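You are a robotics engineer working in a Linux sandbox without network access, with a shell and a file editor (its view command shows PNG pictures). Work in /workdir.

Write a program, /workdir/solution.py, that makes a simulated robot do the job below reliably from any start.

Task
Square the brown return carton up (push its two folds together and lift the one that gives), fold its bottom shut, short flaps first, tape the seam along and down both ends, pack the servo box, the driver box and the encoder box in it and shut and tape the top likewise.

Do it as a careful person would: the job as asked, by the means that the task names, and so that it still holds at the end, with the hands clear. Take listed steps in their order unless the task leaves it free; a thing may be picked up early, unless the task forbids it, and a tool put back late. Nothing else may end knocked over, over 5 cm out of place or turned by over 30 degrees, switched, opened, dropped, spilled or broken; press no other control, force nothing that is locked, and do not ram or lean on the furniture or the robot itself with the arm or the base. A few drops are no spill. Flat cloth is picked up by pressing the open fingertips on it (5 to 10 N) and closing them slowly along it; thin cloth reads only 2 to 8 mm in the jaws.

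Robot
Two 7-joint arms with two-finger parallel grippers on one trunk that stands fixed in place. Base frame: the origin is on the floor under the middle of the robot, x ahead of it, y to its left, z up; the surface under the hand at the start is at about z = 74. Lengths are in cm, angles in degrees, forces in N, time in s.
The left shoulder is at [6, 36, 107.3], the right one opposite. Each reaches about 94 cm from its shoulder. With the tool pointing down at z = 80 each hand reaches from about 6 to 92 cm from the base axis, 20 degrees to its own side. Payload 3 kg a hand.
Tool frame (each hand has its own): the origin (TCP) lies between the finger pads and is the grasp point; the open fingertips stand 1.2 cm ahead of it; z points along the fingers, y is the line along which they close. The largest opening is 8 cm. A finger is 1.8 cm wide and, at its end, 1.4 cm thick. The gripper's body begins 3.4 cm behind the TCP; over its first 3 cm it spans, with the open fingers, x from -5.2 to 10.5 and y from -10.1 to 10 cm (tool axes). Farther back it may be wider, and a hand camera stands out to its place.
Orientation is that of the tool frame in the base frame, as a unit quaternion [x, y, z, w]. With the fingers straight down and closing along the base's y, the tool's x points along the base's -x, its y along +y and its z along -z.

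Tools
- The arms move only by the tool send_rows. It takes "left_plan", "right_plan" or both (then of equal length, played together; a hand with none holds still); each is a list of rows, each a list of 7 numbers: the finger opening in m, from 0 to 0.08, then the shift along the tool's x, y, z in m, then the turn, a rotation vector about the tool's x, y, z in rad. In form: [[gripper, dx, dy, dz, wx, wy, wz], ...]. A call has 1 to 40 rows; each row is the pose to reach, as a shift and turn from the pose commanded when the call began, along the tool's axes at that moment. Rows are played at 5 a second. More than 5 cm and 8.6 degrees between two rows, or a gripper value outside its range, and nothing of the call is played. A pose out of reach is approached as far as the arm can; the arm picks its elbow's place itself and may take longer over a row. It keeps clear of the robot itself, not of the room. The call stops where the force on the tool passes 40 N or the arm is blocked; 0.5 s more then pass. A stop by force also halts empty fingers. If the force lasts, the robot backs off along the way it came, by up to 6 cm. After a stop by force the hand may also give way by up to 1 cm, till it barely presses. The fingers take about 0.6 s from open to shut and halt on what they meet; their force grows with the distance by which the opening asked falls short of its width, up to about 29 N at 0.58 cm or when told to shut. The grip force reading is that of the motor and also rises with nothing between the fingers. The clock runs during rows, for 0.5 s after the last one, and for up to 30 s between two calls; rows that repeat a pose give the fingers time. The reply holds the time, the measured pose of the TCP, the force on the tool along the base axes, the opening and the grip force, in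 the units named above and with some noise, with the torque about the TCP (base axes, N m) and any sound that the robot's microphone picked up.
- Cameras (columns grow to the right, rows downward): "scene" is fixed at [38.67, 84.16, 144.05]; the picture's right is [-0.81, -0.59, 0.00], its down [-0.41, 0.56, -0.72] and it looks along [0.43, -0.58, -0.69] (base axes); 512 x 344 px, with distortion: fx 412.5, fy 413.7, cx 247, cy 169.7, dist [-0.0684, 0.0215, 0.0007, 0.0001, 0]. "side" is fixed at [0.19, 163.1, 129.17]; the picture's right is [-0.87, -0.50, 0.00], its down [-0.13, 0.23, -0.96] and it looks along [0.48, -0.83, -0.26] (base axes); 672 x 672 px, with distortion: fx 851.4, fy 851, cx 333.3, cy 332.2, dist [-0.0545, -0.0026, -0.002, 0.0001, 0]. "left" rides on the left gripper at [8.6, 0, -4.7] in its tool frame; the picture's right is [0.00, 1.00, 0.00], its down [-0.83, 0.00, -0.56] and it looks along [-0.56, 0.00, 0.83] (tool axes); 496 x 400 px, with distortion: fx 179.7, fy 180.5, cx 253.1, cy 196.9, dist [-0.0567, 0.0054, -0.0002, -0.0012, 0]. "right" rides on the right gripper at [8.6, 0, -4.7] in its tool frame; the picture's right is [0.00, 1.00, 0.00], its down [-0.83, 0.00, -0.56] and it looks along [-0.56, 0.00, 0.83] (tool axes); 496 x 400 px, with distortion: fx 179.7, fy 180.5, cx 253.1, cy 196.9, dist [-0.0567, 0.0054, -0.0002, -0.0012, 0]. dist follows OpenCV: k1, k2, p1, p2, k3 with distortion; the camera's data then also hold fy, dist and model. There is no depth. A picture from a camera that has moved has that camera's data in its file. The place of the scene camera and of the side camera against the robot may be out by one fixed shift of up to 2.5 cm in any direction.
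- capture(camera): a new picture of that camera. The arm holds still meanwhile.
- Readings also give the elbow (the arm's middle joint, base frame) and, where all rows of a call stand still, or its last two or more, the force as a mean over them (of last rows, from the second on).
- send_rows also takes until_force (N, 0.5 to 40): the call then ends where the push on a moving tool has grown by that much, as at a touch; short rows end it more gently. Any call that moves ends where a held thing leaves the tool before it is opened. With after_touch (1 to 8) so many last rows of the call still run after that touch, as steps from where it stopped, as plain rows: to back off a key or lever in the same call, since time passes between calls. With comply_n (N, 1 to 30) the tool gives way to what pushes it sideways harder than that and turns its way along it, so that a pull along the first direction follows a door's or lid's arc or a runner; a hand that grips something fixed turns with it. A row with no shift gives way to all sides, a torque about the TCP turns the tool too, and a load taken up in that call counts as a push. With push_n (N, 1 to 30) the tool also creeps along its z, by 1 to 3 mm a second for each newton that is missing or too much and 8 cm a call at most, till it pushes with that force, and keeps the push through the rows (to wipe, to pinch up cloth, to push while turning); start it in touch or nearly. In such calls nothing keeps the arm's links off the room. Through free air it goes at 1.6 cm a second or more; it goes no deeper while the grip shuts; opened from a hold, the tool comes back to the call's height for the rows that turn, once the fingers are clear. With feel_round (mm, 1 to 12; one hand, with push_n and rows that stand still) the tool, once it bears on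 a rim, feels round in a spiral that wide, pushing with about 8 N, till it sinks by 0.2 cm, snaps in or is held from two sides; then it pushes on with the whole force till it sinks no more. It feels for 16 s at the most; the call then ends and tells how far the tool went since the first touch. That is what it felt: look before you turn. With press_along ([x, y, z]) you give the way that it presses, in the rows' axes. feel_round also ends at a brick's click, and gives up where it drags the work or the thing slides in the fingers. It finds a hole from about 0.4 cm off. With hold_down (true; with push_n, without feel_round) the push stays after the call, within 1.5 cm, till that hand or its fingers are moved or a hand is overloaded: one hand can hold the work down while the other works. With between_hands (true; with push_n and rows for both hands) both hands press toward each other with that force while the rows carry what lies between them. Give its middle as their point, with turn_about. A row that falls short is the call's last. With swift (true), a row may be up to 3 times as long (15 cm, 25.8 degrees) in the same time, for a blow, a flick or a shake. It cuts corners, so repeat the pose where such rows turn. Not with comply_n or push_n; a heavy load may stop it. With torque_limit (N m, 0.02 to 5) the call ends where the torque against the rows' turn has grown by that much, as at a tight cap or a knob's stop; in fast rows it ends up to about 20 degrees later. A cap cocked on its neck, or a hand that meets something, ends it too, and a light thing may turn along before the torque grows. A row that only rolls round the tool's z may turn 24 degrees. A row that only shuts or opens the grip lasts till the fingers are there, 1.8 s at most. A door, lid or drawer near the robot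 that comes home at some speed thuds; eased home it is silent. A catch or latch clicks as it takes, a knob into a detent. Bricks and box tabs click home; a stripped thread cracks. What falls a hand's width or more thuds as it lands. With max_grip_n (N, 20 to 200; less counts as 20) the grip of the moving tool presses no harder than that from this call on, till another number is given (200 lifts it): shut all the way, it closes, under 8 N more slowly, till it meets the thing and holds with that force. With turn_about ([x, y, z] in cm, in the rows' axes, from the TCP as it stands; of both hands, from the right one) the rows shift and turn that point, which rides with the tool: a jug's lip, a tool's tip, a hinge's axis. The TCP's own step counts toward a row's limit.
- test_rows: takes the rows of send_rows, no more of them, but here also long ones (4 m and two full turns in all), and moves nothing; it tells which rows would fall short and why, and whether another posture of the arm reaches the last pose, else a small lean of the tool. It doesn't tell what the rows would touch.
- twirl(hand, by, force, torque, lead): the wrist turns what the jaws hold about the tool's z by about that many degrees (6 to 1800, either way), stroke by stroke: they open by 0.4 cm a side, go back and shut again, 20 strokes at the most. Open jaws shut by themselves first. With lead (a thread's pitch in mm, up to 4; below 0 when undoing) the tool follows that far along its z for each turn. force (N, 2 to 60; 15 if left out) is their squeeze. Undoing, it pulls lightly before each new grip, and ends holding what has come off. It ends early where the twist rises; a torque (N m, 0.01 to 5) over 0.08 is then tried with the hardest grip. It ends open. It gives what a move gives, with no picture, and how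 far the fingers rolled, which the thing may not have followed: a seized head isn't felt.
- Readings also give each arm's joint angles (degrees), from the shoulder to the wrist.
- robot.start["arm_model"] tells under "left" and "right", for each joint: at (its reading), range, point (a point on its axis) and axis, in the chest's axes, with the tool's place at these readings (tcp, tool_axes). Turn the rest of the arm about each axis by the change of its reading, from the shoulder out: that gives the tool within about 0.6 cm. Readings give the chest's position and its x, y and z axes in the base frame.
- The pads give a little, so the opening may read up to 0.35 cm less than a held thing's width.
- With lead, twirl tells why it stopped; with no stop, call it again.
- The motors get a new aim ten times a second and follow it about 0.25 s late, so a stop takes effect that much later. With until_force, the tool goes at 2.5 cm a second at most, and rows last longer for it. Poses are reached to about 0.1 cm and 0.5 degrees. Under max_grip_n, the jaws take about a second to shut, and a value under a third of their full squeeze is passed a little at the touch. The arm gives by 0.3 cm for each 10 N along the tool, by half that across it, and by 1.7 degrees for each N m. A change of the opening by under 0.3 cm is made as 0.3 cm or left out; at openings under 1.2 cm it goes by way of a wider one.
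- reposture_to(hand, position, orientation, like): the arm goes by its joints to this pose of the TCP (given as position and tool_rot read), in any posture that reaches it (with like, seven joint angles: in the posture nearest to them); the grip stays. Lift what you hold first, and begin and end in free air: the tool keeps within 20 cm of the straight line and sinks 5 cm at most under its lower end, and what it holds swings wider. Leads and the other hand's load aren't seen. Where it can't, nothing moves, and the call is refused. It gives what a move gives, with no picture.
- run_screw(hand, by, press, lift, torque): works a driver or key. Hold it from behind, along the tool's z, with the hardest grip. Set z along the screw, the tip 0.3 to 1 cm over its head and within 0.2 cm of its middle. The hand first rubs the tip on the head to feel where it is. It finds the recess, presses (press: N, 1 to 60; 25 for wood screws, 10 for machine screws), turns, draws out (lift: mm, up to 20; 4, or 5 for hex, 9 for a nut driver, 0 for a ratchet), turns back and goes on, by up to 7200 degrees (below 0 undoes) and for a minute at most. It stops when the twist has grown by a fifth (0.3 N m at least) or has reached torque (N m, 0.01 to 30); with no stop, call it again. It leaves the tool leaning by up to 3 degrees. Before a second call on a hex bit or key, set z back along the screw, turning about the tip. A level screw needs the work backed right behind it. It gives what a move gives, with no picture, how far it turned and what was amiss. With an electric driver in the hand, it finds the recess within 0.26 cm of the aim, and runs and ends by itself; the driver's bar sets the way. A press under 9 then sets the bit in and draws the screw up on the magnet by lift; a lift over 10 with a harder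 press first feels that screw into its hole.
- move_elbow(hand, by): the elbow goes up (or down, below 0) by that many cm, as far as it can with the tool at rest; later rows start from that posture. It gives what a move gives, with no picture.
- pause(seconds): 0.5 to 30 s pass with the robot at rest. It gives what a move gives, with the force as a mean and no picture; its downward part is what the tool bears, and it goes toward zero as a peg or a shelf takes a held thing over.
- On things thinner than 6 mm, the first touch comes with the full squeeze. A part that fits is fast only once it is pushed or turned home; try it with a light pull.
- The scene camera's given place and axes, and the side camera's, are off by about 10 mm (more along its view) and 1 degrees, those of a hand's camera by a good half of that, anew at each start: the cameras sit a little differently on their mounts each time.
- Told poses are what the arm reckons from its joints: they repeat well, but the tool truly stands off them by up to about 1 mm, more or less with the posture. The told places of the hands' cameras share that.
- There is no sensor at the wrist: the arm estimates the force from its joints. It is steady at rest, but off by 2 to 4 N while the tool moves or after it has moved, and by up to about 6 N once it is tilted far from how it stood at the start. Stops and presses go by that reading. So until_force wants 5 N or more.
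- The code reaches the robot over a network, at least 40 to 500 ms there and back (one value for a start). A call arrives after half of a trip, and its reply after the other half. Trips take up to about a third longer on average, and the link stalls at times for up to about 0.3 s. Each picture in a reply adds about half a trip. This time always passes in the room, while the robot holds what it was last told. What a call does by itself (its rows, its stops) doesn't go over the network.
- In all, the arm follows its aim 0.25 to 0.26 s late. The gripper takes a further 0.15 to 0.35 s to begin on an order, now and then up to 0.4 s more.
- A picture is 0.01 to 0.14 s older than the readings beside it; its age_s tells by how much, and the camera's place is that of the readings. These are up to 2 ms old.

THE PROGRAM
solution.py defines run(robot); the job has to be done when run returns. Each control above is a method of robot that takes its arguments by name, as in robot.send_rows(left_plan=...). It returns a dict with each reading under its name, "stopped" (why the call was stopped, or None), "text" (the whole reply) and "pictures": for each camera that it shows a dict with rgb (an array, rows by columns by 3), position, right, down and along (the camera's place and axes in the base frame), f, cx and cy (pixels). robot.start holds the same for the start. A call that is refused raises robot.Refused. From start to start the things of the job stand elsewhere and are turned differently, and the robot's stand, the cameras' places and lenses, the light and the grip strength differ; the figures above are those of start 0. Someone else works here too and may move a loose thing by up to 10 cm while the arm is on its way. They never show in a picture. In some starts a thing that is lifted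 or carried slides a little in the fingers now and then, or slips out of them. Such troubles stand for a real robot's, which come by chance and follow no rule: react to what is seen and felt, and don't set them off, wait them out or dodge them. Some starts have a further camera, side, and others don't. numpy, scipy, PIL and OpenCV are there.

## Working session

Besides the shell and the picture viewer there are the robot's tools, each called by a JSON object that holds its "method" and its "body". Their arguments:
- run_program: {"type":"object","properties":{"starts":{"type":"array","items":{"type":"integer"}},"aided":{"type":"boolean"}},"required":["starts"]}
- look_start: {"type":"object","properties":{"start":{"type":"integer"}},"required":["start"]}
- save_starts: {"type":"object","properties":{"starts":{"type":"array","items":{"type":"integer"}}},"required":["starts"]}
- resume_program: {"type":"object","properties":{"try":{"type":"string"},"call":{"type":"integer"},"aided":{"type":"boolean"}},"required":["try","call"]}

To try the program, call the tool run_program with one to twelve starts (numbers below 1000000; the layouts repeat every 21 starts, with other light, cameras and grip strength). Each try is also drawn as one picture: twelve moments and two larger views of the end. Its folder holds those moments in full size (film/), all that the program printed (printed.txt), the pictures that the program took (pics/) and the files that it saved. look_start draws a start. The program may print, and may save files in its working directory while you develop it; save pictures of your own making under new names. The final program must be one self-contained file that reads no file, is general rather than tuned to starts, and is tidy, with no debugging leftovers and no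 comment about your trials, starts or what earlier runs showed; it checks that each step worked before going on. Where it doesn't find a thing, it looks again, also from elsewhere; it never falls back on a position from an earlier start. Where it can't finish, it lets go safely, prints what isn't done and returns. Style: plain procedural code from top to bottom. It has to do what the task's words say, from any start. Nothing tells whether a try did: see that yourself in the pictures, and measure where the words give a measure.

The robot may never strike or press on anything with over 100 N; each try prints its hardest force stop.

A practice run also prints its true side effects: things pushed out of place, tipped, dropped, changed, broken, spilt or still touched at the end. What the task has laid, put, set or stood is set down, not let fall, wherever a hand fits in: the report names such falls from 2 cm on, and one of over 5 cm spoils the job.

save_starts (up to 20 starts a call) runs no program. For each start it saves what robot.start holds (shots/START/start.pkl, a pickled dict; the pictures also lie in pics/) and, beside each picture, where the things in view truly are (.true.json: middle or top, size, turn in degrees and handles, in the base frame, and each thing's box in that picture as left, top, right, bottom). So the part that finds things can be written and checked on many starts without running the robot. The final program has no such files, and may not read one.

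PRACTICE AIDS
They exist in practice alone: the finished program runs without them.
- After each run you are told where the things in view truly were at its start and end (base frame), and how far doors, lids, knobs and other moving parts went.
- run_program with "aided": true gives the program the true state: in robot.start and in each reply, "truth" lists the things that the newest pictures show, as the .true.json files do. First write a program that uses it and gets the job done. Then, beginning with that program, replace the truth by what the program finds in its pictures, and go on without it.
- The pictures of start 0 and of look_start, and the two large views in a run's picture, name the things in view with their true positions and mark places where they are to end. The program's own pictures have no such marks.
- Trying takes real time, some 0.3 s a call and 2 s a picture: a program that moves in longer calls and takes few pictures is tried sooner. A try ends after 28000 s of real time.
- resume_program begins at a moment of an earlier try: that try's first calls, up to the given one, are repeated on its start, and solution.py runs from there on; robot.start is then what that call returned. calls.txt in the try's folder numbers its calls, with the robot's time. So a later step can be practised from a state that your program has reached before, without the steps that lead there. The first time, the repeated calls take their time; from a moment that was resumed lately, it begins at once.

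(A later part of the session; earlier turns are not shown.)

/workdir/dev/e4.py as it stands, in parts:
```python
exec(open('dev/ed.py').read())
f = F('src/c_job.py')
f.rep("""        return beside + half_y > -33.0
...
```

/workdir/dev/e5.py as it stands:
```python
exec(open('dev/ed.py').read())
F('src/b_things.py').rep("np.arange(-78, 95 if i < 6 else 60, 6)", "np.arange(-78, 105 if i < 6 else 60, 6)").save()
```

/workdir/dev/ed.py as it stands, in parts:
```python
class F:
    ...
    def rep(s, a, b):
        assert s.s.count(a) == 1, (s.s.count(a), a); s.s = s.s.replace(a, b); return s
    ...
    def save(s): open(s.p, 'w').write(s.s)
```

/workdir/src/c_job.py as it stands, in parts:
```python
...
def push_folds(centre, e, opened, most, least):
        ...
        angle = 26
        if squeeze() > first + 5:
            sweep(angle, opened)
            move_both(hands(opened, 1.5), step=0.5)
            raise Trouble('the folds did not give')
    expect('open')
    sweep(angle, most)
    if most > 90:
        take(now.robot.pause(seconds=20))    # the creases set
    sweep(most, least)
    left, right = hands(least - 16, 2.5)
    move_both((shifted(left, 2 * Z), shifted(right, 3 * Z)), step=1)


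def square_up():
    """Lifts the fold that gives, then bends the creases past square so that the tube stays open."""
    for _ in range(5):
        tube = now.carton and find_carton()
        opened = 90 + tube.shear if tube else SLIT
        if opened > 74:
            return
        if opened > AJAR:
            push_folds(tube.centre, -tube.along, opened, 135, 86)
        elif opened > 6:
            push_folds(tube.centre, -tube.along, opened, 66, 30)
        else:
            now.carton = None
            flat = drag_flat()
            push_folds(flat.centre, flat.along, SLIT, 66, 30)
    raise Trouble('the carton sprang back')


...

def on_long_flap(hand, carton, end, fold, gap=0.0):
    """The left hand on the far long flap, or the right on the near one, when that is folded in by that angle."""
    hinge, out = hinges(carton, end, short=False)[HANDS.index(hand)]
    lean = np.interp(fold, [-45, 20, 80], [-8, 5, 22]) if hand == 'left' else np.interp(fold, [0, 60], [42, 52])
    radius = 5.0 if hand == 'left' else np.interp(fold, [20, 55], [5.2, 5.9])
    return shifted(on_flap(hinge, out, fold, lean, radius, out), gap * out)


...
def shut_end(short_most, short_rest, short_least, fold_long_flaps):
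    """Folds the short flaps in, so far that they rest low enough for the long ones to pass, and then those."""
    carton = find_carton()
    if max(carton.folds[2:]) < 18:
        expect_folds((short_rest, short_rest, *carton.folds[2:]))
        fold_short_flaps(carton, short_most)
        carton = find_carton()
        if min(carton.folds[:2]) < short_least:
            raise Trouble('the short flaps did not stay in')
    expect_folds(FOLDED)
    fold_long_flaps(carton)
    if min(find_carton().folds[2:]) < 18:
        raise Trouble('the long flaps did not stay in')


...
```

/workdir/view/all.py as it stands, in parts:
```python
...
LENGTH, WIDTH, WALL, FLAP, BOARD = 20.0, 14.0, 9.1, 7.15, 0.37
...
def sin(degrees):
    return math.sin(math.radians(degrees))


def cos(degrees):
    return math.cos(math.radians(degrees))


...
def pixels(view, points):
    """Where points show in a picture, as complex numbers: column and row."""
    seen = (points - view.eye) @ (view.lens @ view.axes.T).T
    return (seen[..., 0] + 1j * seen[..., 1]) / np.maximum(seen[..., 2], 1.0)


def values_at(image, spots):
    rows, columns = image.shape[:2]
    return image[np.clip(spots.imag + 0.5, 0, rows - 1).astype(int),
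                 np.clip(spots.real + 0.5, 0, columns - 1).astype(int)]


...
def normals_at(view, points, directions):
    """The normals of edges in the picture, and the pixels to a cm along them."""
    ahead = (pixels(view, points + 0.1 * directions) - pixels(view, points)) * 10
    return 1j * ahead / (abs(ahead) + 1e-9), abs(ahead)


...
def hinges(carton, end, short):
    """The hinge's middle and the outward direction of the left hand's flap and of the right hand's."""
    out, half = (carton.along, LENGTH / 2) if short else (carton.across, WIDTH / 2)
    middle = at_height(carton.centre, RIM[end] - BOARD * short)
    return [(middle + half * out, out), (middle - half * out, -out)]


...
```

```bash
cd /workdir; sed -n '/#### 5/,/#### 6/p' runs/095_start196/log.txt | cut -c1-200 | head -45; echo; sed -n '/#### 5/,/#### 6/p' runs/095_start197/log.txt | cut -c1-200 | tail -16; cat dev/aid.py
```

```text
#### 5 laying the tape gun ready t=153
75 look_down:671 L68.5,29.4,96.3 F0,-1,0 |   
77 look_down:671 L67.2,27.1,96.2 F1,-1,2 |   
   found flat carton [70.55 26.7 ] -113 s0.87 err [ 0.19 -0.15] -0.1
79 drag_flat:1113 L70.5,26.8,77.9 F2,-2,-1 |   
80 drag_flat:1114 L70.5,26.8,76.5 F2,0,-0 | C73.2,33.3,74.2_y-113_t0  stopped in row 1 (left hand): the force on the tool changed by as much as was asked; the commanded pose now lies on the row's line
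81 drag_flat:1118 L63.5,18.0,76.5 F1,0,8 | C63.4,25.1,74.2_y-90_t0  
82 drag_flat:1120 L63.2,17.9,88.0 F0,0,-2 |   
83 look_down:671 L61.8,21.0,96.2 F-1,-2,-1 |   
85 look_down:671 L60.0,19.1,96.2 F1,-2,1 |   
   found flat carton [63.56 18.  ] -90 s0.83 err [ 0.16 -0.1 ] -0.0
87 rest_both:255 L57.9,45.9,106.2 F-1,-2,-4 q10,-3,-20 |   
88 place_elbow:237 L58.1,46.0,106.0 F1,-2,-1 R58.0,-25.0,106.0 F-0,-1,0 |   
89 push_folds:1176 L63.4,37.7,80.5 F0,-2,0 o4.00 R63.6,-1.9,80.7 F0,-1,0 o4.00 |   
90 feel_table:1149 L63.5,37.6,75.8 F-1,-3,0 o4.00 |   
91 feel_table:1150 L63.5,37.6,75.3 F0,-2,-0 o4.00 |   stopped in row 12 (left hand): the force on the tool changed by as much as was asked; the commanded pose now lies on the row's line, as far along 
92 feel_table:1152 L63.6,37.8,75.6 F0,-2,-1 o4.00 |   
93 feel_table:1149 R63.6,-1.9,75.9 F-0,-0,1 o4.00 |   
94 feel_table:1150 R63.6,-1.9,75.4 F0,-2,1 o4.00 |   stopped in row 11 (right hand): the force on the tool changed by as much as was asked; the commanded pose now lies on the row's line, as far along 
95 feel_table:1152 R63.5,-1.9,75.7 F-1,-2,0 o4.00 |   
96 push_folds:1179 L63.6,37.2,75.5 F0,-0,-0 o4.00 R63.5,-1.3,75.7 F0,-2,1 o4.00 |   
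97 push_folds:1182 L63.5,35.9,75.5 F1,13,-2 o4.00 R63.7,-0.0,77.0 F-1,-15,0 o4.00 | C63.4,24.9,74.2_y-90_t0 lw=7  
98 sweep:1166 L63.6,34.8,75.4 F2,12,0 o4.00 R63.7,0.0,81.4 F-1,-12,3 o4.00 | C63.4,23.7,74.2_y-90_t0 lw=26  
99 sweep:1166 L63.5,29.2,75.7 F2,4,-2 o4.00 q-24,42,27 R63.6,1.4,88.2 F-0,-6,7 o4.00 | C63.4,17.9,74.5_y-90_t2 lw=69  
100 sweep:1166 L63.6,34.1,75.4 F0,7,-1 o4.00 R63.8,-0.1,82.5 F-2,-14,9 o4.00 | C63.4,23.0,74.2_y-90_t0 lw=31  
101 push_folds:1199 L63.6,38.1,77.4 F1,-1,-1 o4.00 R63.5,-2.5,81.9 F-0,-1,0 o4.00 | C63.4,23.3,74.2_y-90_t0 lw=24  
102 carton_views:756 L52.4,31.5,105.6 F2,-0,-1 R52.3,4.5,105.6 F0,-0,0 |   
   carton open [63.38 16.81] 90 sh-67 s0.69 [] err [-0.02 -0.12] -0.4
105 rest_both:255 L58.0,46.0,105.9 F0,-2,1 R58.0,-24.9,105.9 F-1,0,-0 |   
106 push_folds:1176 L63.5,36.2,80.3 F2,-2,-0 o4.00 q-23,32,21 R63.3,-2.7,85.6 F-0,-0,0 o4.00 |   
107 feel_table:1149 L63.5,36.2,75.8 F1,-2,1 o4.00 |   
108 feel_table:1150 L63.5,36.2,75.4 F0,-3,1 o4.00 |   stopped in row 11 (left hand): the force on the tool changed by as much as was asked; the commanded pose now lies on the row's line, as far along 
109 feel_table:1152 L63.5,36.2,75.7 F1,-2,-2 o4.00 |   
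110 push_folds:1179 L63.5,35.6,75.4 F2,-2,1 o4.00 R63.3,-2.1,80.5 F0,-1,0 o4.00 |   
111 push_folds:1182 L63.5,33.7,75.4 F-1,13,0 o4.00 q-21,39,20 R63.4,-0.8,81.6 F1,-12,3 o4.00 | C63.5,22.6,74.2_y-90_t0 lw=32  
112 sweep:1166 L63.5,27.6,81.7 F6,-0,-4 o4.00 q-58,60,55 R63.6,11.4,87.8 F-1,-2,-0 o4.00 | C63.6,16.9,78.1_y-90_t22 lw=135  stopped in row 36 (right hand): the force on the tool passed its limit at 40
TROUBLE 5 112 stopped in row 36 (right hand): the force on the tool passed its limit at 40 N (the readings are from after the stop); the commanded pose is now the measured one
113 rest:249 L58.0,46.2,106.0 F1,-2,-0 q-73,-5,60 | C63.4,31.3,84.1_y-89_t79 lw=79  
114 place_elbow:237 L58.0,46.0,106.0 F0,-0,2 R63.6,11.4,87.8 F-1,-0,-0 o4.00 |   
115 rest:249 R57.9,-25.0,106.0 F-1,-0,1 |   
116 carton_views:756 L52.5,31.4,105.6 F2,-2,-0 R52.4,4.6,105.6 F-0,-3,2 |   
   carton open [64.14 21.87] 91 sh-29 s0.32 [] err [ 0.72 -8.08] -0.3
   carton open [64.64 12.09] 92 sh-92 s0.38 [] err [  1.21 -17.87] 1.3
   carton open [64.09 19.59] 91 sh5 s0.32 [] err [  0.67 -10.36] 0.4
119 carton_views:756 L49.2,28.2,105.5 F1,-2,-1 R56.3,2.1,105.6 F-2,0,1 |   

85 carton_views:756 L57.5,31.4,105.5 F-3,0,-0 R57.4,4.4,105.6 F2,2,-2 q18,11,20 |   
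   carton open [68.6  17.06] 89 sh-67 s0.67 [] err [0.3  0.12] -1.0
88 rest_both:255 L58.0,46.0,106.0 F-1,-0,-2 R57.9,-25.0,105.9 F0,0,-2 |   
89 push_folds:1176 L68.9,36.5,80.3 F-3,-1,-4 o4.00 R68.3,-2.4,85.7 F1,2,0 o4.00 |   
90 feel_table:1149 L68.8,36.5,75.8 F-2,-0,-1 o4.00 |   
91 feel_table:1150 L68.8,36.5,75.2 F-2,-2,-2 o4.00 |   stopped in row 14 (left hand): the force on the tool changed by as much as was asked; the commanded pose now lies on the row's line, as far along
92 feel_table:1152 L69.0,36.5,75.6 F-2,-1,-2 o4.00 |   
93 push_folds:1179 L68.9,35.8,75.3 F-2,-1,-1 o4.00 R68.3,-1.8,80.7 F0,3,0 o4.00 |   
94 push_folds:1182 L69.0,34.1,75.3 F-1,15,-3 o4.02 R68.6,-0.6,81.8 F-0,-9,5 o4.02 | C68.5,22.9,74.2_y-90_t0 lw=31  
95 sweep:1166 L68.9,28.1,81.6 F-1,11,-5 o4.00 q-49,62,50 R68.7,11.6,87.9 F-0,-9,1 o4.02 | C68.4,16.7,78.0_y-91_t20 lw=135  
96 push_folds:1196 |   
97 sweep:1166 L68.8,28.8,75.9 F0,-1,-2 o4.00 q-32,52,35 R68.4,5.5,88.8 F1,3,-0 o4.00 | C68.5,15.9,74.2_y-91_t0 lw=95  
98 push_folds:1199 L68.8,31.2,76.3 F-2,-2,-2 o4.00 q-27,48,29 R68.3,-0.6,92.4 F1,2,-2 o4.00 | lw=92  
99 carton_views:756 L57.3,31.4,105.5 F-3,-1,-1 q-35,-12,36 R57.4,4.6,105.6 F0,0,-2 |   
   carton open [68.52 16.02] 90 sh1 s0.66 [] err [ 0.01 -0.15] 0.5
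#### 6 squaring the carton up t=233

# ================= dev harness =================
import sys, pickle, os
np.set_printoptions(precision=2, suppress=True, linewidth=170)
DEV = SimpleNamespace(n=0, truth={}, quiet=False, log=open('log.txt', 'w', buffering=1), k=0, seen={})
def log(*a): print(*a, file=DEV.log)
def T(name):
    return DEV.truth.get(name) or DEV.truth.get('brown return carton ' + name)
def cstate():
    out = []
    for t in now.readings.get('truth') or []:
        n = t['name']
        if n == 'brown return carton': out.insert(0, 'C%s_y%.0f_t%s' % (','.join('%.1f' % v for v in t['centre']), t['yaw'], t.get('tilt')))
        elif n.startswith('brown') and 'now' in t and abs(t['now']) > 1.5 and 'back wall' not in n and 'right wall' not in n:
            out.append('%s=%.0f' % (''.join(w[0] for w in n.split()[3:5]), t['now']))
    moved = []
    for t in now.readings.get('truth') or []:
        n = t['name']
        if n == 'red tape gun' and now.readings['right_opening'] < 2.4 and t.get('handles'):
            p, R = measured('right'); c = R.T @ (np.array(t['centre']) - p); hd = R.T @ (np.array(t['handles'][0]) - p)
            u = unit(c - hd - [0, 1.8, 0]); moved.append('sw%.1f,%.1f' % (math.degrees(math.atan2(u[2], -u[0])), c @ u - 4.3))
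        elif not n.startswith('brown'):
            v = (tuple(t['centre']), t['yaw'], t.get('tilt'))
            if DEV.seen.setdefault(n, v) != v: moved.append('[%s_%s_y%.0f_t%s]' % (n[:5], ','.join('%.1f' % x for x in v[0]), v[1], v[2])); DEV.seen[n] = v
    return ' '.join(out[:1] + sorted(out[1:]) + moved)
_take = take
def take(reply):
    h0 = len(now.heard); _take(reply); DEV.n += 1
    for t in reply.get('truth') or []: DEV.truth[t['name']] = t
    f = sys._getframe(1); names = []
    while f and f.f_code.co_name != 'run':
        if f.f_code.co_name not in ('follow', 'move', 'move_both', 'travel', 'travel_both', 'take', 'photo', '_photo', 'set_jaws'): names.append('%s:%d' % (f.f_code.co_name, f.f_lineno))
        f = f.f_back
    r = now.readings
    if 'left_position' in reply and not DEV.quiet:
        f1 = lambda v: ','.join('%.1f' % x for x in v)
        fm = lambda v: ','.join('%.0f' % x for x in v)
        arms = ''
        for h in HANDS:
            v = np.r_[r[h + '_position'], np.array(r[h + '_force']) / 20, r[h + '_opening']]
            if np.abs(v - DEV.seen.get(h, 0)).max() > 0.15 or ''.join(names).startswith(('place_elbow', 'wait_with')): arms += '%s%s F%s%s ' % (h[0].upper(), f1(r[h + '_position']), fm(r[h + '_force']), (' o%.2f' % v[6] if v[6] < 7.8 else '') + (' q%s' % fm(r[h + '_joint angles'][:3]) if abs(r[h + '_joint angles'][2]) > 20 or 'wait_with' in ''.join(names) else '')); DEV.seen[h] = v
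        cs = cstate().split(' '); new = [w for w in cs if w not in DEV.seen.get('cs', [])]; DEV.seen['cs'] = cs
        log('%d %s %s| %s %s %s' % (DEV.n, names[0] if names else '', arms, ' '.join(new), ' '.join(now.heard[h0:]), reply['stopped'] or ''))
        extra = [l for l in reply['text'].splitlines() if l.strip() and not l.startswith(('left_', 'right_', 'time', 'chest', 'heard', 'left joints', 'right joints', 'taken', 'stops so far')) and l != reply['stopped']]
        if extra and not reply['stopped']: log('   >>', ' / '.join(extra)[:260])
        for h in HANDS:
            q = r[h + '_joint angles']
            if abs(q[4]) > 160 or q[5] < -29 or q[6] > 115 or q[6] < -205 or q[3] < 32 or abs(q[1]) > 95 or abs(q[0]) > 160 or abs(q[2]) > 160: log('   limit?', h, q)
    return reply
_photo, _find, _fit_carton = photo, find, fit_carton
def photo(hand):
    r = take(now.robot.capture(camera=hand)); pic = r['pictures'][hand]; f = sys._getframe(1); tag = 'x'
    while f:
        n = f.f_code.co_name
        if n == 'survey': tag = 'survey'; break
        if n == 'find' and 'name' in f.f_locals: tag = f.f_locals['name'].split()[0]; break
        if n == 'carton_views': tag = f.f_locals['carton'].state.split()[0]; break
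        if n == 'pick_up': tag = 'pre'; break
        if n == 'bare_places': tag = 'seam'; break
        if n == 'look_inside': tag = 'inside'; break
        f = f.f_back
    DEV.k += 1
    pickle.dump(dict(pic=pic, tag=tag, cam=hand, truth=dict(DEV.truth), fresh=[t['name'] for t in r.get('truth') or []], pose={h: measured(h) for h in HANDS}, call=DEV.n, edge=now.edge, mount=dict(now.mount)), open('look_%03d_%s_%s.pkl' % (DEV.k, tag, hand), 'wb'))
    return picture(hand, pic)
def find(name):
    x = _find(name); t = T({GUN: 'red tape gun', FLAT: 'brown return carton'}.get(name, name)); err = ''
    if t: err = 'err %s %.1f' % ((x.centre - t['centre'] - 7 * (name == FLAT) * heading(t['yaw']))[:2], wrapped(x.yaw - t['yaw'], 180 if name in BOXES else 360))
    log('   found', name, x.centre[:2], '%.0f s%.2f' % (x.yaw, x.score), err)
    return x
def true_carton(state):
    t = T('brown return carton'); yaw = 90 + wrapped(t['yaw'] - 90, 180)
    if yaw < 30: yaw += 180
    c = np.array(t['centre']); ac = np.cross(heading(yaw), Z)
    if state == 'bottom': c = c + 7.18 * ac
    if state == 'top': c = c - 7.18 * ac
    if T('left wall'): c = c - heading(t['yaw']) * 7 * sin(T('left wall')['now'] - 90)
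    return thing_at(c, yaw)
_best_fit = best_fit
def best_fit(views, *a, **k):
    r = _best_fit(views, *a, **k); f = sys._getframe(1)
    if f.f_code.co_name == 'still_there': log('   pre', f.f_locals['name'], 's%.2f' % r[0])
    if f.f_code.co_name == 'look_inside':
        t = T(f.f_locals['other']); log('   found inside', f.f_locals['other'], r[1].round(1), 's%.2f' % r[0], t and 'err %s %.1f' % (r[1][:2] - t['centre'][:2], wrapped(r[1][2] - t['yaw'], 180)))
    return r
def fit_carton(views, expected, reach):
    state, folds = expected.state, expected.folds
    x = _fit_carton(views, expected, reach); err = ''
    pickle.dump(dict(state=state, expected=(expected.centre, expected.yaw), folds=folds, reach=reach, looks=(DEV.k - 1, DEV.k)), open('fit_%03d.pkl' % DEV.k, 'wb'))
    if T('brown return carton'):
        t = true_carton(state); err = 'err %s %.1f' % ((x.centre - t.centre)[:2], x.yaw - t.yaw)
        if state in RIM: err += ' true %s' % [round((T('%s %s flap' % (n, state)) or {'now': 999})['now']) for n in ('left', 'right', *(('back', 'front') if state == 'bottom' else ('front', 'back')))]
    log('   carton', state, x.centre[:2], '%.0f sh%.0f s%.2f' % (x.yaw, x.shear, x.score), x.folds.round().astype(int), err)
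    return x
_bare_places = bare_places
def bare_places(carton):
    global photo
    views, ph = {}, photo
    def keep(hand): views[hand] = ph(hand); return views[hand]
    photo = keep
    try: r = _bare_places(carton)
    finally: photo = ph
    top, wall = RIM[carton.state] + BOARD, LENGTH / 2 + BOARD
    def contrast(hand, place):
        point = at_height(carton.centre + np.clip(place, -wall, wall) * carton.along, top - max(abs(place) - wall, 0))
        on, beside = (colours_at(views[hand], point + np.outer(np.r_[o, -o], carton.across)).mean(axis=0) for o in (np.linspace(0.4, 1.4, 6), np.linspace(4.0, 5.5, 6)))
        return np.nan_to_num(abs(on - beside)[1:].sum())
    log('   tape', ' '.join('%.0f' % (100 * (max(contrast(h, p) for h in HANDS) if abs(p) < wall else contrast('left' if p > 0 else 'right', p))) for p in TAPE_PLACES))
    return r
_begin = begin
def begin(robot):
    _begin(robot)
    for h in HANDS:
        o = robot.start[h + '_opening']; now.opening[h] = 8.0 if o > 7.8 else o
    for t in robot.start.get('truth') or []: DEV.truth[t['name']] = t
_set_jaws = set_jaws
def set_jaws(hand, opening, max_grip=200):
    r = _set_jaws(hand, opening, max_grip)
    if opening == 0: log('   grip', hand, now.readings[hand + '_grasp_force'])
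    return r
def mark(i, s):
    log('####', i, s, 't=%.0f' % now.readings['time'])
    keep = {k: getattr(now, k) for k in ('held', 'mount', 'seen', 'edge', 'site', 'gun_home', 'taped', 'packed', 'bare', 'fallen')}
    keep['carton'] = now.carton and SimpleNamespace(**{**vars(now.carton), 'views': None, 'before': None})
    pickle.dump((DEV.n, keep), open('state_%02d.pkl' % i, 'wb'))
def tst(hand, *poses):
    place, axes = now.pose[hand]
    rows = [[0.08, *map(float, axes.T @ (p[0] - place) / 100), *map(float, Rotation.from_matrix(axes.T @ p[1]).as_rotvec())] for p in poses]
    return now.robot.test_rows(**{hand + '_plan': rows})['text'].replace('\n', ' / ')[:170]
```

```bash
cd /workdir; cat dev/ed.py; python3 - <<'E'
exec(open('dev/ed.py').read())
F('src/c_job.py').rep("opened, 135, 86)", "opened, 126, 86)").rep('''def on_long_flap(''','''def short_flaps_in(carton, least):
    """Whether the pictures show the free edges of both short flaps folded in by that angle or more."""
    def evidence(view, points):
        normals = normals_at(view, points, carton.across)[0]
        return maximum_filter((values_at(view.lines, pixels(view, points)) / normals ** 2).real.mean(axis=1), 5)

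    def free_edge(hinge, out):
        middles = np.array([hinge + FLAP * (Z * cos(fold) - out * sin(fold)) for fold in range(least, 116, 2)])
        return middles[:, None] + np.outer(np.arange(-1, 4, 0.3), carton.across)

    return all(np.min([evidence(view, free_edge(*flap)) for view in carton.views], axis=0).max() > 0.55
               for flap in hinges(carton, carton.state, short=True))


def on_long_flap(''').rep("if min(carton.folds[:2]) < short_least:", "if not short_flaps_in(carton, short_least):").save()
E
dev/go 5 7 095_start196 5
```

```text
class F:
    def __init__(s, name): s.p = '/workdir/' + name; s.s = open(s.p).read()
    def rep(s, a, b):
        assert s.s.count(a) == 1, (s.s.count(a), a); s.s = s.s.replace(a, b); return s
    def span(s, a, b, new):
        i = s.s.index(a); j = s.s.index(b, i + 1) if b else len(s.s); s.s = s.s[:i] + new + s.s[j:]; return s
    def save(s): open(s.p, 'w').write(s.s)
resume at call 74
```

{"method": "resume_program", "body": {"try": "095_start196", "call": 74, "aided": true}}

```text
start 196: the program ran to its end; ended at 381 s after 73 calls; force stops 0; side effects: none; picture: runs/096_start196/film.png
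truly, at the start (base frame, cm): brown return carton middle [73.1, 33.3, 74.2], turned -113.0 degrees; servo box middle [63.8, 52.3, 76.1], turned 94.0 degrees; brown return carton inside top [69.5, 34.9, 81.3], turned -113.0 degrees; driver box middle [78.9, 62.4, 75.5], turned 155.0 degrees; encoder box middle [80.3, -22.4, 75.7], turned -132.0 degrees; red tape gun middle [72.2, -3.5, 76.9], turned -1.0 degrees; brown return carton left bottom flap middle [67.2, 39.1, 74.8], turned to 0.0 degrees (shut 90.0, open 0.0); brown return carton right top flap middle [73.6, 14.6, 74.4], turned to -0.0 degrees (shut 90.0, open 0.0); brown return carton front bottom flap middle [65.7, 36.5, 74.2], turned to 0.0 degrees (shut 90.0, open 0.0); brown return carton right wall middle [66.4, 17.6, 74.4], turned to 2.0 degrees (shut 90.0, open 0.0); brown return carton back top flap middle [75.1, 17.2, 75.1], turned to 0.0 degrees (shut 90.0, open 0.0); brown return carton back wall middle [67.6, 20.4, 75.1], turned to 178.0 degrees (shut 90.0, open 0.0); brown return carton right bottom flap middle [59.3, 20.7, 74.4], turned to -0.0 degrees (shut 90.0, open 0.0); brown return carton back bottom flap middle [60.1, 23.6, 75.1], turned to 0.0 degrees (shut 90.0, open 0.0); brown return carton left wall middle [74.3, 36.1, 74.8], turned to 2.0 degrees (shut 90.0, open 0.0); brown return carton front top flap middle [80.6, 30.1, 74.2], turned to 0.0 degrees (shut 90.0, open 0.0)
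truly, at the end (base frame, cm): brown return carton middle [56.8, 18.4, 85.6], turned -90.0 degrees; servo box middle [62.3, 58.0, 76.1], turned -180.0 degrees; brown return carton inside top [63.9, 18.3, 89.6], turned -90.0 degrees; driver box middle [78.9, 62.4, 75.5], turned 155.0 degrees; encoder box middle [60.6, -18.6, 75.7], turned 180.0 degrees; brown return carton front bottom flap middle [59.1, 18.4, 92.9], turned to 40.9 degrees (shut 90.0, open 0.0); brown return carton left bottom flap middle [63.8, 24.7, 89.5], turned to 96.0 degrees (shut 90.0, open 0.0); brown return carton right bottom flap middle [64.0, 11.4, 89.4], turned to 96.4 degrees (shut 90.0, open 0.0); brown return carton left wall middle [64.0, 28.2, 85.6], turned to 87.4 degrees (shut 90.0, open 0.0); brown return carton back bottom flap middle [68.7, 17.7, 92.9], turned to 42.1 degrees (shut 90.0, open 0.0); brown return carton right wall middle [63.9, 7.9, 85.6], turned to 87.4 degrees (shut 90.0, open 0.0); brown return carton back wall middle [71.1, 17.7, 85.6], turned to 92.6 degrees (shut 90.0, open 0.0); brown return carton left top flap middle [64.0, 28.2, 77.9], turned to 0.0 degrees (shut 90.0, open 0.0); brown return carton right top flap middle [63.8, 7.9, 77.9], turned to -0.0 degrees (shut 90.0, open 0.0); brown return carton front top flap middle [56.8, 18.4, 77.5], turned to 0.3 degrees (shut 90.0, open 0.0); brown return carton back top flap middle [71.0, 17.7, 77.5], turned to 1.6 degrees (shut 90.0, open 0.0)
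truly, parts that move: brown return carton left bottom flap turns from 90 (shut) to 0 (open) degrees: 0 at the start, 0 to 159 on the way, 96 at the end; brown return carton right top flap turns from 90 (shut) to 0 (open) degrees: -0 at the start, -0 to -0 on the way, -0 at the end; brown return carton front bottom flap turns from 90 (shut) to 0 (open) degrees: 0 at the start, 0 to 81.6 on the way, 40.9 at the end; brown return carton right wall turns from 90 (shut) to 0 (open) degrees: 2 at the start, 2 to 131.8 on the way, 87.4 at the end; brown return carton back top flap turns from 90 (shut) to 0 (open) degrees: 0 at the start, -0.2 to 2.7 on the way, 1.6 at the end; brown return carton back wall turns from 90 (shut) to 0 (open) degrees: 178 at the start, 48.2 to 178 on the way, 92.6 at the end; brown return carton right bottom flap turns from 90 (shut) to 0 (open) degrees: -0 at the start, -0 to 159.7 on the way, 96.4 at the end; brown return carton back bottom flap turns from 90 (shut) to 0 (open) degrees: 0 at the start, 0 to 83.4 on the way, 42.1 at the end
DONE
```

```bash
cd /workdir; grep -n "lw=" runs/096_start196/log.txt | cut -c1-170 | tail -8; sed -i 's/pause(seconds=20))/pause(seconds=30))/' src/c_job.py; dev/go 5 6 095_start196 5
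```

```text
35:112 sweep:1166 L63.2,27.7,81.0 F5,-1,-3 o4.00 q-56,58,54 R63.0,10.8,88.3 F0,-5,-0 o4.00 | C63.2,16.3,77.8_y-90_t19 lw=132  
37:114 sweep:1166 L63.3,28.6,76.0 F4,-0,0 o4.00 q-39,48,40 R63.1,5.5,89.0 F0,-1,2 o4.00 | C63.2,15.8,74.5_y-90_t2 lw=96  
38:115 push_folds:1199 L63.2,30.9,76.5 F2,-2,-1 o4.00 q-34,43,34 R63.1,-0.7,92.5 F-1,-1,-0 o4.00 | C63.2,15.8,74.2_y-90_t0 lw=87  
45:122 roll_over:1237 L63.1,27.1,84.2 F5,1,-1 o4.00 q-40,49,32 R63.1,3.6,84.2 F1,-3,0 o4.00 | C63.2,15.5,74.2_y-90_t0 lw=89  
46:123 roll_over:1237 L63.1,27.0,84.2 F4,5,-0 o4.00 q-40,49,32 R63.1,3.7,84.2 F0,-7,2 o4.00 | C63.3,15.4,74.2_y-90_t0 lw=90  
56:133 fold_short_flaps:1323 L63.6,31.0,88.0 F-0,-6,2 q-18,22,23 R62.9,5.0,88.1 F-1,4,4 | C56.1,18.2,85.6_y-90_t90 lb=158 lw=89 rb=159  
58:135 fold_short_flaps:1326 L63.6,30.4,92.2 F3,-3,-1 q-32,20,34 R62.9,5.6,92.1 F-1,0,0 | lb=96 lw=88 rb=96  
63:141 fold_long_flaps_together:1358 L68.3,17.9,95.2 F7,-3,2 q-17,38,41 R58.2,18.1,94.8 F-8,-2,2 | C56.5,18.5,85.6_y-91_t90 bb=45 bt=3 fb=38 lw=87  
resume at call 74
```

{"method": "resume_program", "body": {"try": "095_start196", "call": 74, "aided": true}}

```text
start 196: the program ran to its end; ended at 327 s after 56 calls; force stops 0; side effects: none; picture: runs/097_start196/film.png
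truly, at the start (base frame, cm): brown return carton middle [73.1, 33.3, 74.2], turned -113.0 degrees; servo box middle [63.8, 52.3, 76.1], turned 94.0 degrees; brown return carton inside top [69.5, 34.9, 81.3], turned -113.0 degrees; driver box middle [78.9, 62.4, 75.5], turned 155.0 degrees; encoder box middle [80.3, -22.4, 75.7], turned -132.0 degrees; red tape gun middle [72.2, -3.5, 76.9], turned -1.0 degrees; brown return carton left bottom flap middle [67.2, 39.1, 74.8], turned to 0.0 degrees (shut 90.0, open 0.0); brown return carton right top flap middle [73.6, 14.6, 74.4], turned to -0.0 degrees (shut 90.0, open 0.0); brown return carton front bottom flap middle [65.7, 36.5, 74.2], turned to 0.0 degrees (shut 90.0, open 0.0); brown return carton right wall middle [66.4, 17.6, 74.4], turned to 2.0 degrees (shut 90.0, open 0.0); brown return carton back top flap middle [75.1, 17.2, 75.1], turned to 0.0 degrees (shut 90.0, open 0.0); brown return carton back wall middle [67.6, 20.4, 75.1], turned to 178.0 degrees (shut 90.0, open 0.0); brown return carton right bottom flap middle [59.3, 20.7, 74.4], turned to -0.0 degrees (shut 90.0, open 0.0); brown return carton back bottom flap middle [60.1, 23.6, 75.1], turned to 0.0 degrees (shut 90.0, open 0.0); brown return carton left wall middle [74.3, 36.1, 74.8], turned to 2.0 degrees (shut 90.0, open 0.0); brown return carton front top flap middle [80.6, 30.1, 74.2], turned to 0.0 degrees (shut 90.0, open 0.0)
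truly, at the end (base frame, cm): brown return carton middle [56.2, 18.1, 85.6], turned -90.0 degrees; servo box middle [62.3, 58.0, 76.1], turned -180.0 degrees; brown return carton inside top [63.4, 18.1, 89.6], turned -90.0 degrees; driver box middle [78.9, 62.4, 75.5], turned 155.0 degrees; encoder box middle [60.6, -18.6, 75.7], turned 180.0 degrees; brown return carton left bottom flap middle [63.3, 28.2, 93.4], turned to 0.0 degrees (shut 90.0, open 0.0); brown return carton right bottom flap middle [63.5, 7.9, 93.4], turned to -0.0 degrees (shut 90.0, open 0.0); brown return carton front bottom flap middle [56.2, 18.1, 93.8], turned to 0.2 degrees (shut 90.0, open 0.0); brown return carton left wall middle [63.3, 28.2, 85.6], turned to 89.1 degrees (shut 90.0, open 0.0); brown return carton right wall middle [63.5, 7.9, 85.6], turned to 89.1 degrees (shut 90.0, open 0.0); brown return carton back bottom flap middle [70.6, 18.0, 93.8], turned to 0.0 degrees (shut 90.0, open 0.0); brown return carton back wall middle [70.6, 18.0, 85.6], turned to 90.9 degrees (shut 90.0, open 0.0); brown return carton left top flap middle [63.3, 28.2, 77.9], turned to 0.0 degrees (shut 90.0, open 0.0); brown return carton right top flap middle [63.5, 7.9, 77.9], turned to -0.0 degrees (shut 90.0, open 0.0); brown return carton front top flap middle [56.2, 18.1, 77.5], turned to 0.2 degrees (shut 90.0, open 0.0); brown return carton back top flap middle [70.6, 18.0, 77.5], turned to -0.1 degrees (shut 90.0, open 0.0)
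truly, parts that move: brown return carton left bottom flap turns from 90 (shut) to 0 (open) degrees: 0 at the start, 0 to 0 on the way, 0 at the end; brown return carton right top flap turns from 90 (shut) to 0 (open) degrees: -0 at the start, -0 to -0 on the way, -0 at the end; brown return carton front bottom flap turns from 90 (shut) to 0 (open) degrees: 0 at the start, 0 to 0.2 on the way, 0.2 at the end; brown return carton right wall turns from 90 (shut) to 0 (open) degrees: 2 at the start, 2 to 130.9 on the way, 89.1 at the end; brown return carton back top flap turns from 90 (shut) to 0 (open) degrees: 0 at the start, -0.1 to 0.2 on the way, -0.1 at the end; brown return carton back wall turns from 90 (shut) to 0 (open) degrees: 178 at the start, 49.1 to 178 on the way, 90.9 at the end; brown return carton right bottom flap turns from 90 (shut) to 0 (open) degrees: -0 at the start, -0 to -0 on the way, -0 at the end; brown return carton back bottom flap turns from 90 (shut) to 0 (open) degrees: 0 at the start, 0 to 0 on the way, 0 at the end
DONE
```

```bash
cd /workdir; dev/go 0 99 - 5; cp -r src dev/src_ctx13a
```

```text
(no output)
```

{"method": "run_program", "body": {"starts": [200,201,202,203,204,205,206,207,208,209,217,219], "aided": true}}

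```text
start 200: the program ran to its end; ended at 1095 s after 435 calls; force stops 0; side effects: none; picture: runs/098_start200/film.png
truly, at the start (base frame, cm): brown return carton middle [72.3, 36.0, 74.2], turned -90.0 degrees; servo box middle [75.7, 68.7, 76.1], turned -180.0 degrees; brown return carton inside top [68.3, 36.0, 81.3], turned -90.0 degrees; driver box middle [67.7, 57.2, 75.5], turned -73.0 degrees; encoder box middle [64.7, -14.8, 75.7], turned -165.0 degrees; red tape gun middle [75.2, 2.4, 76.9], turned 2.0 degrees; brown return carton back bottom flap middle [64.2, 22.0, 75.1], turned to 0.0 degrees (shut 90.0, open 0.0); brown return carton back wall middle [72.3, 22.0, 75.1], turned to 178.0 degrees (shut 90.0, open 0.0); brown return carton left bottom flap middle [64.5, 39.0, 74.8], turned to 0.0 degrees (shut 90.0, open 0.0); brown return carton back top flap middle [80.4, 22.0, 75.1], turned to 0.0 degrees (shut 90.0, open 0.0); brown return carton front bottom flap middle [64.2, 36.0, 74.2], turned to 0.0 degrees (shut 90.0, open 0.0)
truly, at the end (base frame, cm): brown return carton middle [70.9, 24.2, 78.7], turned -92.0 degrees; servo box middle [64.3, 30.7, 76.8], turned -2.0 degrees; brown return carton inside top [63.7, 24.4, 74.8], turned -92.0 degrees; driver box middle [64.0, 18.3, 76.2], turned 178.0 degrees; encoder box middle [64.1, 23.5, 76.2], turned -2.0 degrees; brown return carton left top flap middle [63.9, 31.0, 82.9], turned to 90.0 degrees (shut 90.0, open 0.0); brown return carton left wall middle [64.1, 34.6, 78.7], turned to 89.9 degrees (shut 90.0, open 0.0); brown return carton back top flap middle [60.1, 24.6, 83.3], turned to 90.3 degrees (shut 90.0, open 0.0); brown return carton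 front top flap middle [67.3, 24.3, 83.3], turned to 90.3 degrees (shut 90.0, open 0.0); brown return carton back wall middle [56.5, 24.7, 78.7], turned to 90.1 degrees (shut 90.0, open 0.0); brown return carton left bottom flap middle [63.9, 31.0, 74.5], turned to 89.7 degrees (shut 90.0, open 0.0); brown return carton right top flap middle [63.4, 17.8, 82.9], turned to 90.0 degrees (shut 90.0, open 0.0); brown return carton back bottom flap middle [60.1, 24.6, 74.2], turned to 90.0 degrees (shut 90.0, open 0.0); brown return carton front bottom flap middle [67.3, 24.3, 74.2], turned to 90.0 degrees (shut 90.0, open 0.0); brown return carton right wall middle [63.3, 14.3, 78.7], turned to 89.9 degrees (shut 90.0, open 0.0); red tape gun middle [75.4, 2.3, 76.9], turned 2.0 degrees
truly, parts that move: brown return carton back bottom flap turns from 90 (shut) to 0 (open) degrees: 0 at the start, 0 to 90.5 on the way, 90 at the end; brown return carton back wall turns from 90 (shut) to 0 (open) degrees: 178 at the start, 48.9 to 178 on the way, 90.1 at the end; brown return carton left bottom flap turns from 90 (shut) to 0 (open) degrees: 0 at the start, 0 to 159.7 on the way, 89.7 at the end; brown return carton back top flap turns from 90 (shut) to 0 (open) degrees: 0 at the start, -108.7 to 90.3 on the way, 90.3 at the end; brown return carton front bottom flap turns from 90 (shut) to 0 (open) degrees: 0 at the start, 0 to 90.6 on the way, 90 at the end; brown return carton left wall turns from 90 (shut) to 0 (open) degrees: 2 at the start, 2 to 131.1 on the way, 89.9 at the end; brown return carton left top flap turns from 90 (shut) to 0 (open) degrees: 0 at the start, -136.4 to 122.8 on the way, 90 at the end; brown return carton front top flap turns from 90 (shut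) to 0 (open) degrees: 0 at the start, -101.1 to 90.3 on the way, 90.3 at the end
DONE

start 201: the program ran to its end; ended at 1130 s after 448 calls; force stops 0; side effects: none; picture: runs/098_start201/film.png
truly, at the start (base frame, cm): brown return carton middle [70.3, 35.0, 74.2], turned -80.0 degrees; servo box middle [67.3, 52.8, 76.1], turned -96.0 degrees; brown return carton inside top [66.4, 34.3, 81.3], turned -80.0 degrees; driver box middle [88.2, 55.9, 75.5], turned 1.0 degrees; encoder box middle [63.0, -19.5, 75.7], turned -36.0 degrees; brown return carton left bottom flap middle [62.1, 36.7, 74.8], turned to 0.0 degrees (shut 90.0, open 0.0); brown return carton front bottom flap middle [62.2, 33.6, 74.2], turned to 0.0 degrees (shut 90.0, open 0.0); brown return carton back bottom flap middle [64.6, 19.8, 75.1], turned to 0.0 degrees (shut 90.0, open 0.0); brown return carton left wall middle [69.8, 38.0, 74.8], turned to 2.0 degrees (shut 90.0, open 0.0); brown return carton back wall middle [72.6, 21.2, 75.1], turned to 178.0 degrees (shut 90.0, open 0.0); red tape gun middle [76.9, 0.1, 76.9], turned 12.0 degrees; brown return carton left top flap middle [77.4, 39.3, 74.8], turned to 0.0 degrees (shut 90.0, open 0.0); brown return carton front top flap middle [78.3, 36.4, 74.2], turned to 0.0 degrees (shut 90.0, open 0.0)
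truly, at the end (base frame, cm): brown return carton middle [70.6, 22.0, 78.7], turned -90.0 degrees; servo box middle [64.1, 28.8, 76.8], turned -179.0 degrees; brown return carton inside top [63.5, 22.0, 74.8], turned -90.0 degrees; driver box middle [64.1, 16.4, 76.2], turned -1.0 degrees; encoder box middle [64.0, 21.8, 76.1], turned 180.0 degrees; brown return carton left top flap middle [63.5, 28.7, 82.9], turned to 90.0 degrees (shut 90.0, open 0.0); brown return carton left wall middle [63.5, 32.3, 78.7], turned to 90.4 degrees (shut 90.0, open 0.0); brown return carton back top flap middle [59.8, 22.2, 83.3], turned to 90.3 degrees (shut 90.0, open 0.0); brown return carton front top flap middle [67.1, 22.0, 83.3], turned to 90.3 degrees (shut 90.0, open 0.0); brown return carton back wall middle [56.3, 22.2, 78.7], turned to 89.6 degrees (shut 90.0, open 0.0); brown return carton left bottom flap middle [63.5, 28.7, 74.5], turned to 89.7 degrees (shut 90.0, open 0.0); brown return carton right top flap middle [63.4, 15.5, 82.9], turned to 90.0 degrees (shut 90.0, open 0.0); brown return carton back bottom flap middle [59.8, 22.2, 74.2], turned to 90.0 degrees (shut 90.0, open 0.0); brown return carton front bottom flap middle [67.1, 22.0, 74.2], turned to 90.0 degrees (shut 90.0, open 0.0); brown return carton right wall middle [63.4, 11.9, 78.7], turned to 90.4 degrees (shut 90.0, open 0.0); red tape gun middle [77.2, 0.4, 76.9], turned 12.0 degrees
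truly, parts that move: brown return carton left bottom flap turns from 90 (shut) to 0 (open) degrees: 0 at the start, 0 to 160.2 on the way, 89.7 at the end; brown return carton front bottom flap turns from 90 (shut) to 0 (open) degrees: 0 at the start, 0 to 90.6 on the way, 90 at the end; brown return carton back bottom flap turns from 90 (shut) to 0 (open) degrees: 0 at the start, 0 to 90.7 on the way, 90 at the end; brown return carton left wall turns from 90 (shut) to 0 (open) degrees: 2 at the start, 2 to 131.2 on the way, 90.4 at the end; brown return carton back wall turns from 90 (shut) to 0 (open) degrees: 178 at the start, 48.8 to 178 on the way, 89.6 at the end; brown return carton left top flap turns from 90 (shut) to 0 (open) degrees: 0 at the start, -140 to 122.8 on the way, 90 at the end; brown return carton front top flap turns from 90 (shut) to 0 (open) degrees: 0 at the start, -99.7 to 90.3 on the way, 90.3 at the end; brown return carton back top flap turns from 90 (shut) to 0 (open) degrees: 0 at the start, -103 to 90.3 on the way, 90.3 at the end
DONE

start 202: the program ran to its end; ended at 1106 s after 422 calls; force stops 0; side effects: none; picture: runs/098_start202/film.png
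truly, at the start (base frame, cm): brown return carton middle [72.3, 36.8, 74.2], turned -90.0 degrees; servo box middle [77.0, 56.6, 76.1], turned 119.0 degrees; brown return carton inside top [68.4, 36.8, 81.3], turned -90.0 degrees; driver box middle [72.4, 72.7, 75.5], turned 87.0 degrees; encoder box middle [76.8, -21.0, 75.7], turned -41.0 degrees; brown return carton left bottom flap middle [64.6, 39.8, 74.8], turned to 0.0 degrees (shut 90.0, open 0.0); brown return carton front bottom flap middle [64.2, 36.7, 74.2], turned to 0.0 degrees (shut 90.0, open 0.0); brown return carton right bottom flap middle [64.7, 19.7, 74.4], turned to -0.0 degrees (shut 90.0, open 0.0); brown return carton back bottom flap middle [64.3, 22.7, 75.1], turned to 0.0 degrees (shut 90.0, open 0.0); brown return carton left wall middle [72.3, 39.8, 74.8], turned to 2.0 degrees (shut 90.0, open 0.0)
truly, at the end (base frame, cm): brown return carton middle [75.3, 25.9, 78.7], turned -92.0 degrees; servo box middle [68.8, 32.5, 76.8], turned -2.0 degrees; brown return carton inside top [68.1, 26.1, 74.8], turned -92.0 degrees; driver box middle [68.3, 19.9, 76.2], turned -2.0 degrees; encoder box middle [68.8, 25.4, 76.2], turned 177.0 degrees; brown return carton left top flap middle [68.3, 32.7, 82.9], turned to 89.9 degrees (shut 90.0, open 0.0); brown return carton left wall middle [68.4, 36.3, 78.7], turned to 90.1 degrees (shut 90.0, open 0.0); brown return carton back top flap middle [64.5, 26.2, 83.3], turned to 90.3 degrees (shut 90.0, open 0.0); brown return carton front top flap middle [71.8, 26.0, 83.3], turned to 90.1 degrees (shut 90.0, open 0.0); brown return carton back wall middle [61.0, 26.3, 78.7], turned to 89.9 degrees (shut 90.0, open 0.0); brown return carton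 left bottom flap middle [68.3, 32.7, 74.5], turned to 89.7 degrees (shut 90.0, open 0.0); brown return carton right top flap middle [68.0, 19.5, 82.9], turned to 89.9 degrees (shut 90.0, open 0.0); brown return carton back bottom flap middle [64.5, 26.2, 74.2], turned to 90.0 degrees (shut 90.0, open 0.0); brown return carton front bottom flap middle [71.8, 26.0, 74.2], turned to 90.0 degrees (shut 90.0, open 0.0); brown return carton right wall middle [67.9, 15.9, 78.7], turned to 90.1 degrees (shut 90.0, open 0.0); brown return carton right bottom flap middle [68.0, 19.5, 74.5], turned to 89.7 degrees (shut 90.0, open 0.0)
truly, parts that move: brown return carton left bottom flap turns from 90 (shut) to 0 (open) degrees: 0 at the start, 0 to 160.1 on the way, 89.7 at the end; brown return carton front bottom flap turns from 90 (shut) to 0 (open) degrees: 0 at the start, 0 to 90.6 on the way, 90 at the end; brown return carton right bottom flap turns from 90 (shut) to 0 (open) degrees: -0 at the start, -0 to 154.7 on the way, 89.7 at the end; brown return carton back bottom flap turns from 90 (shut) to 0 (open) degrees: 0 at the start, 0 to 90.5 on the way, 90 at the end; brown return carton left wall turns from 90 (shut) to 0 (open) degrees: 2 at the start, 2 to 130.3 on the way, 90.1 at the end; brown return carton left top flap turns from 90 (shut) to 0 (open) degrees: 0 at the start, -136.7 to 122.9 on the way, 89.9 at the end; brown return carton front top flap turns from 90 (shut) to 0 (open) degrees: 0 at the start, -96.8 to 90.1 on the way, 90.1 at the end; brown return carton back wall turns from 90 (shut) to 0 (open) degrees: 178 at the start, 49.7 to 178 on the way, 89.9 at the end
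DONE

start 203: the program ran to its end; ended at 1179 s after 475 calls; force stops 0; side effects: none; picture: runs/098_start203/film.png
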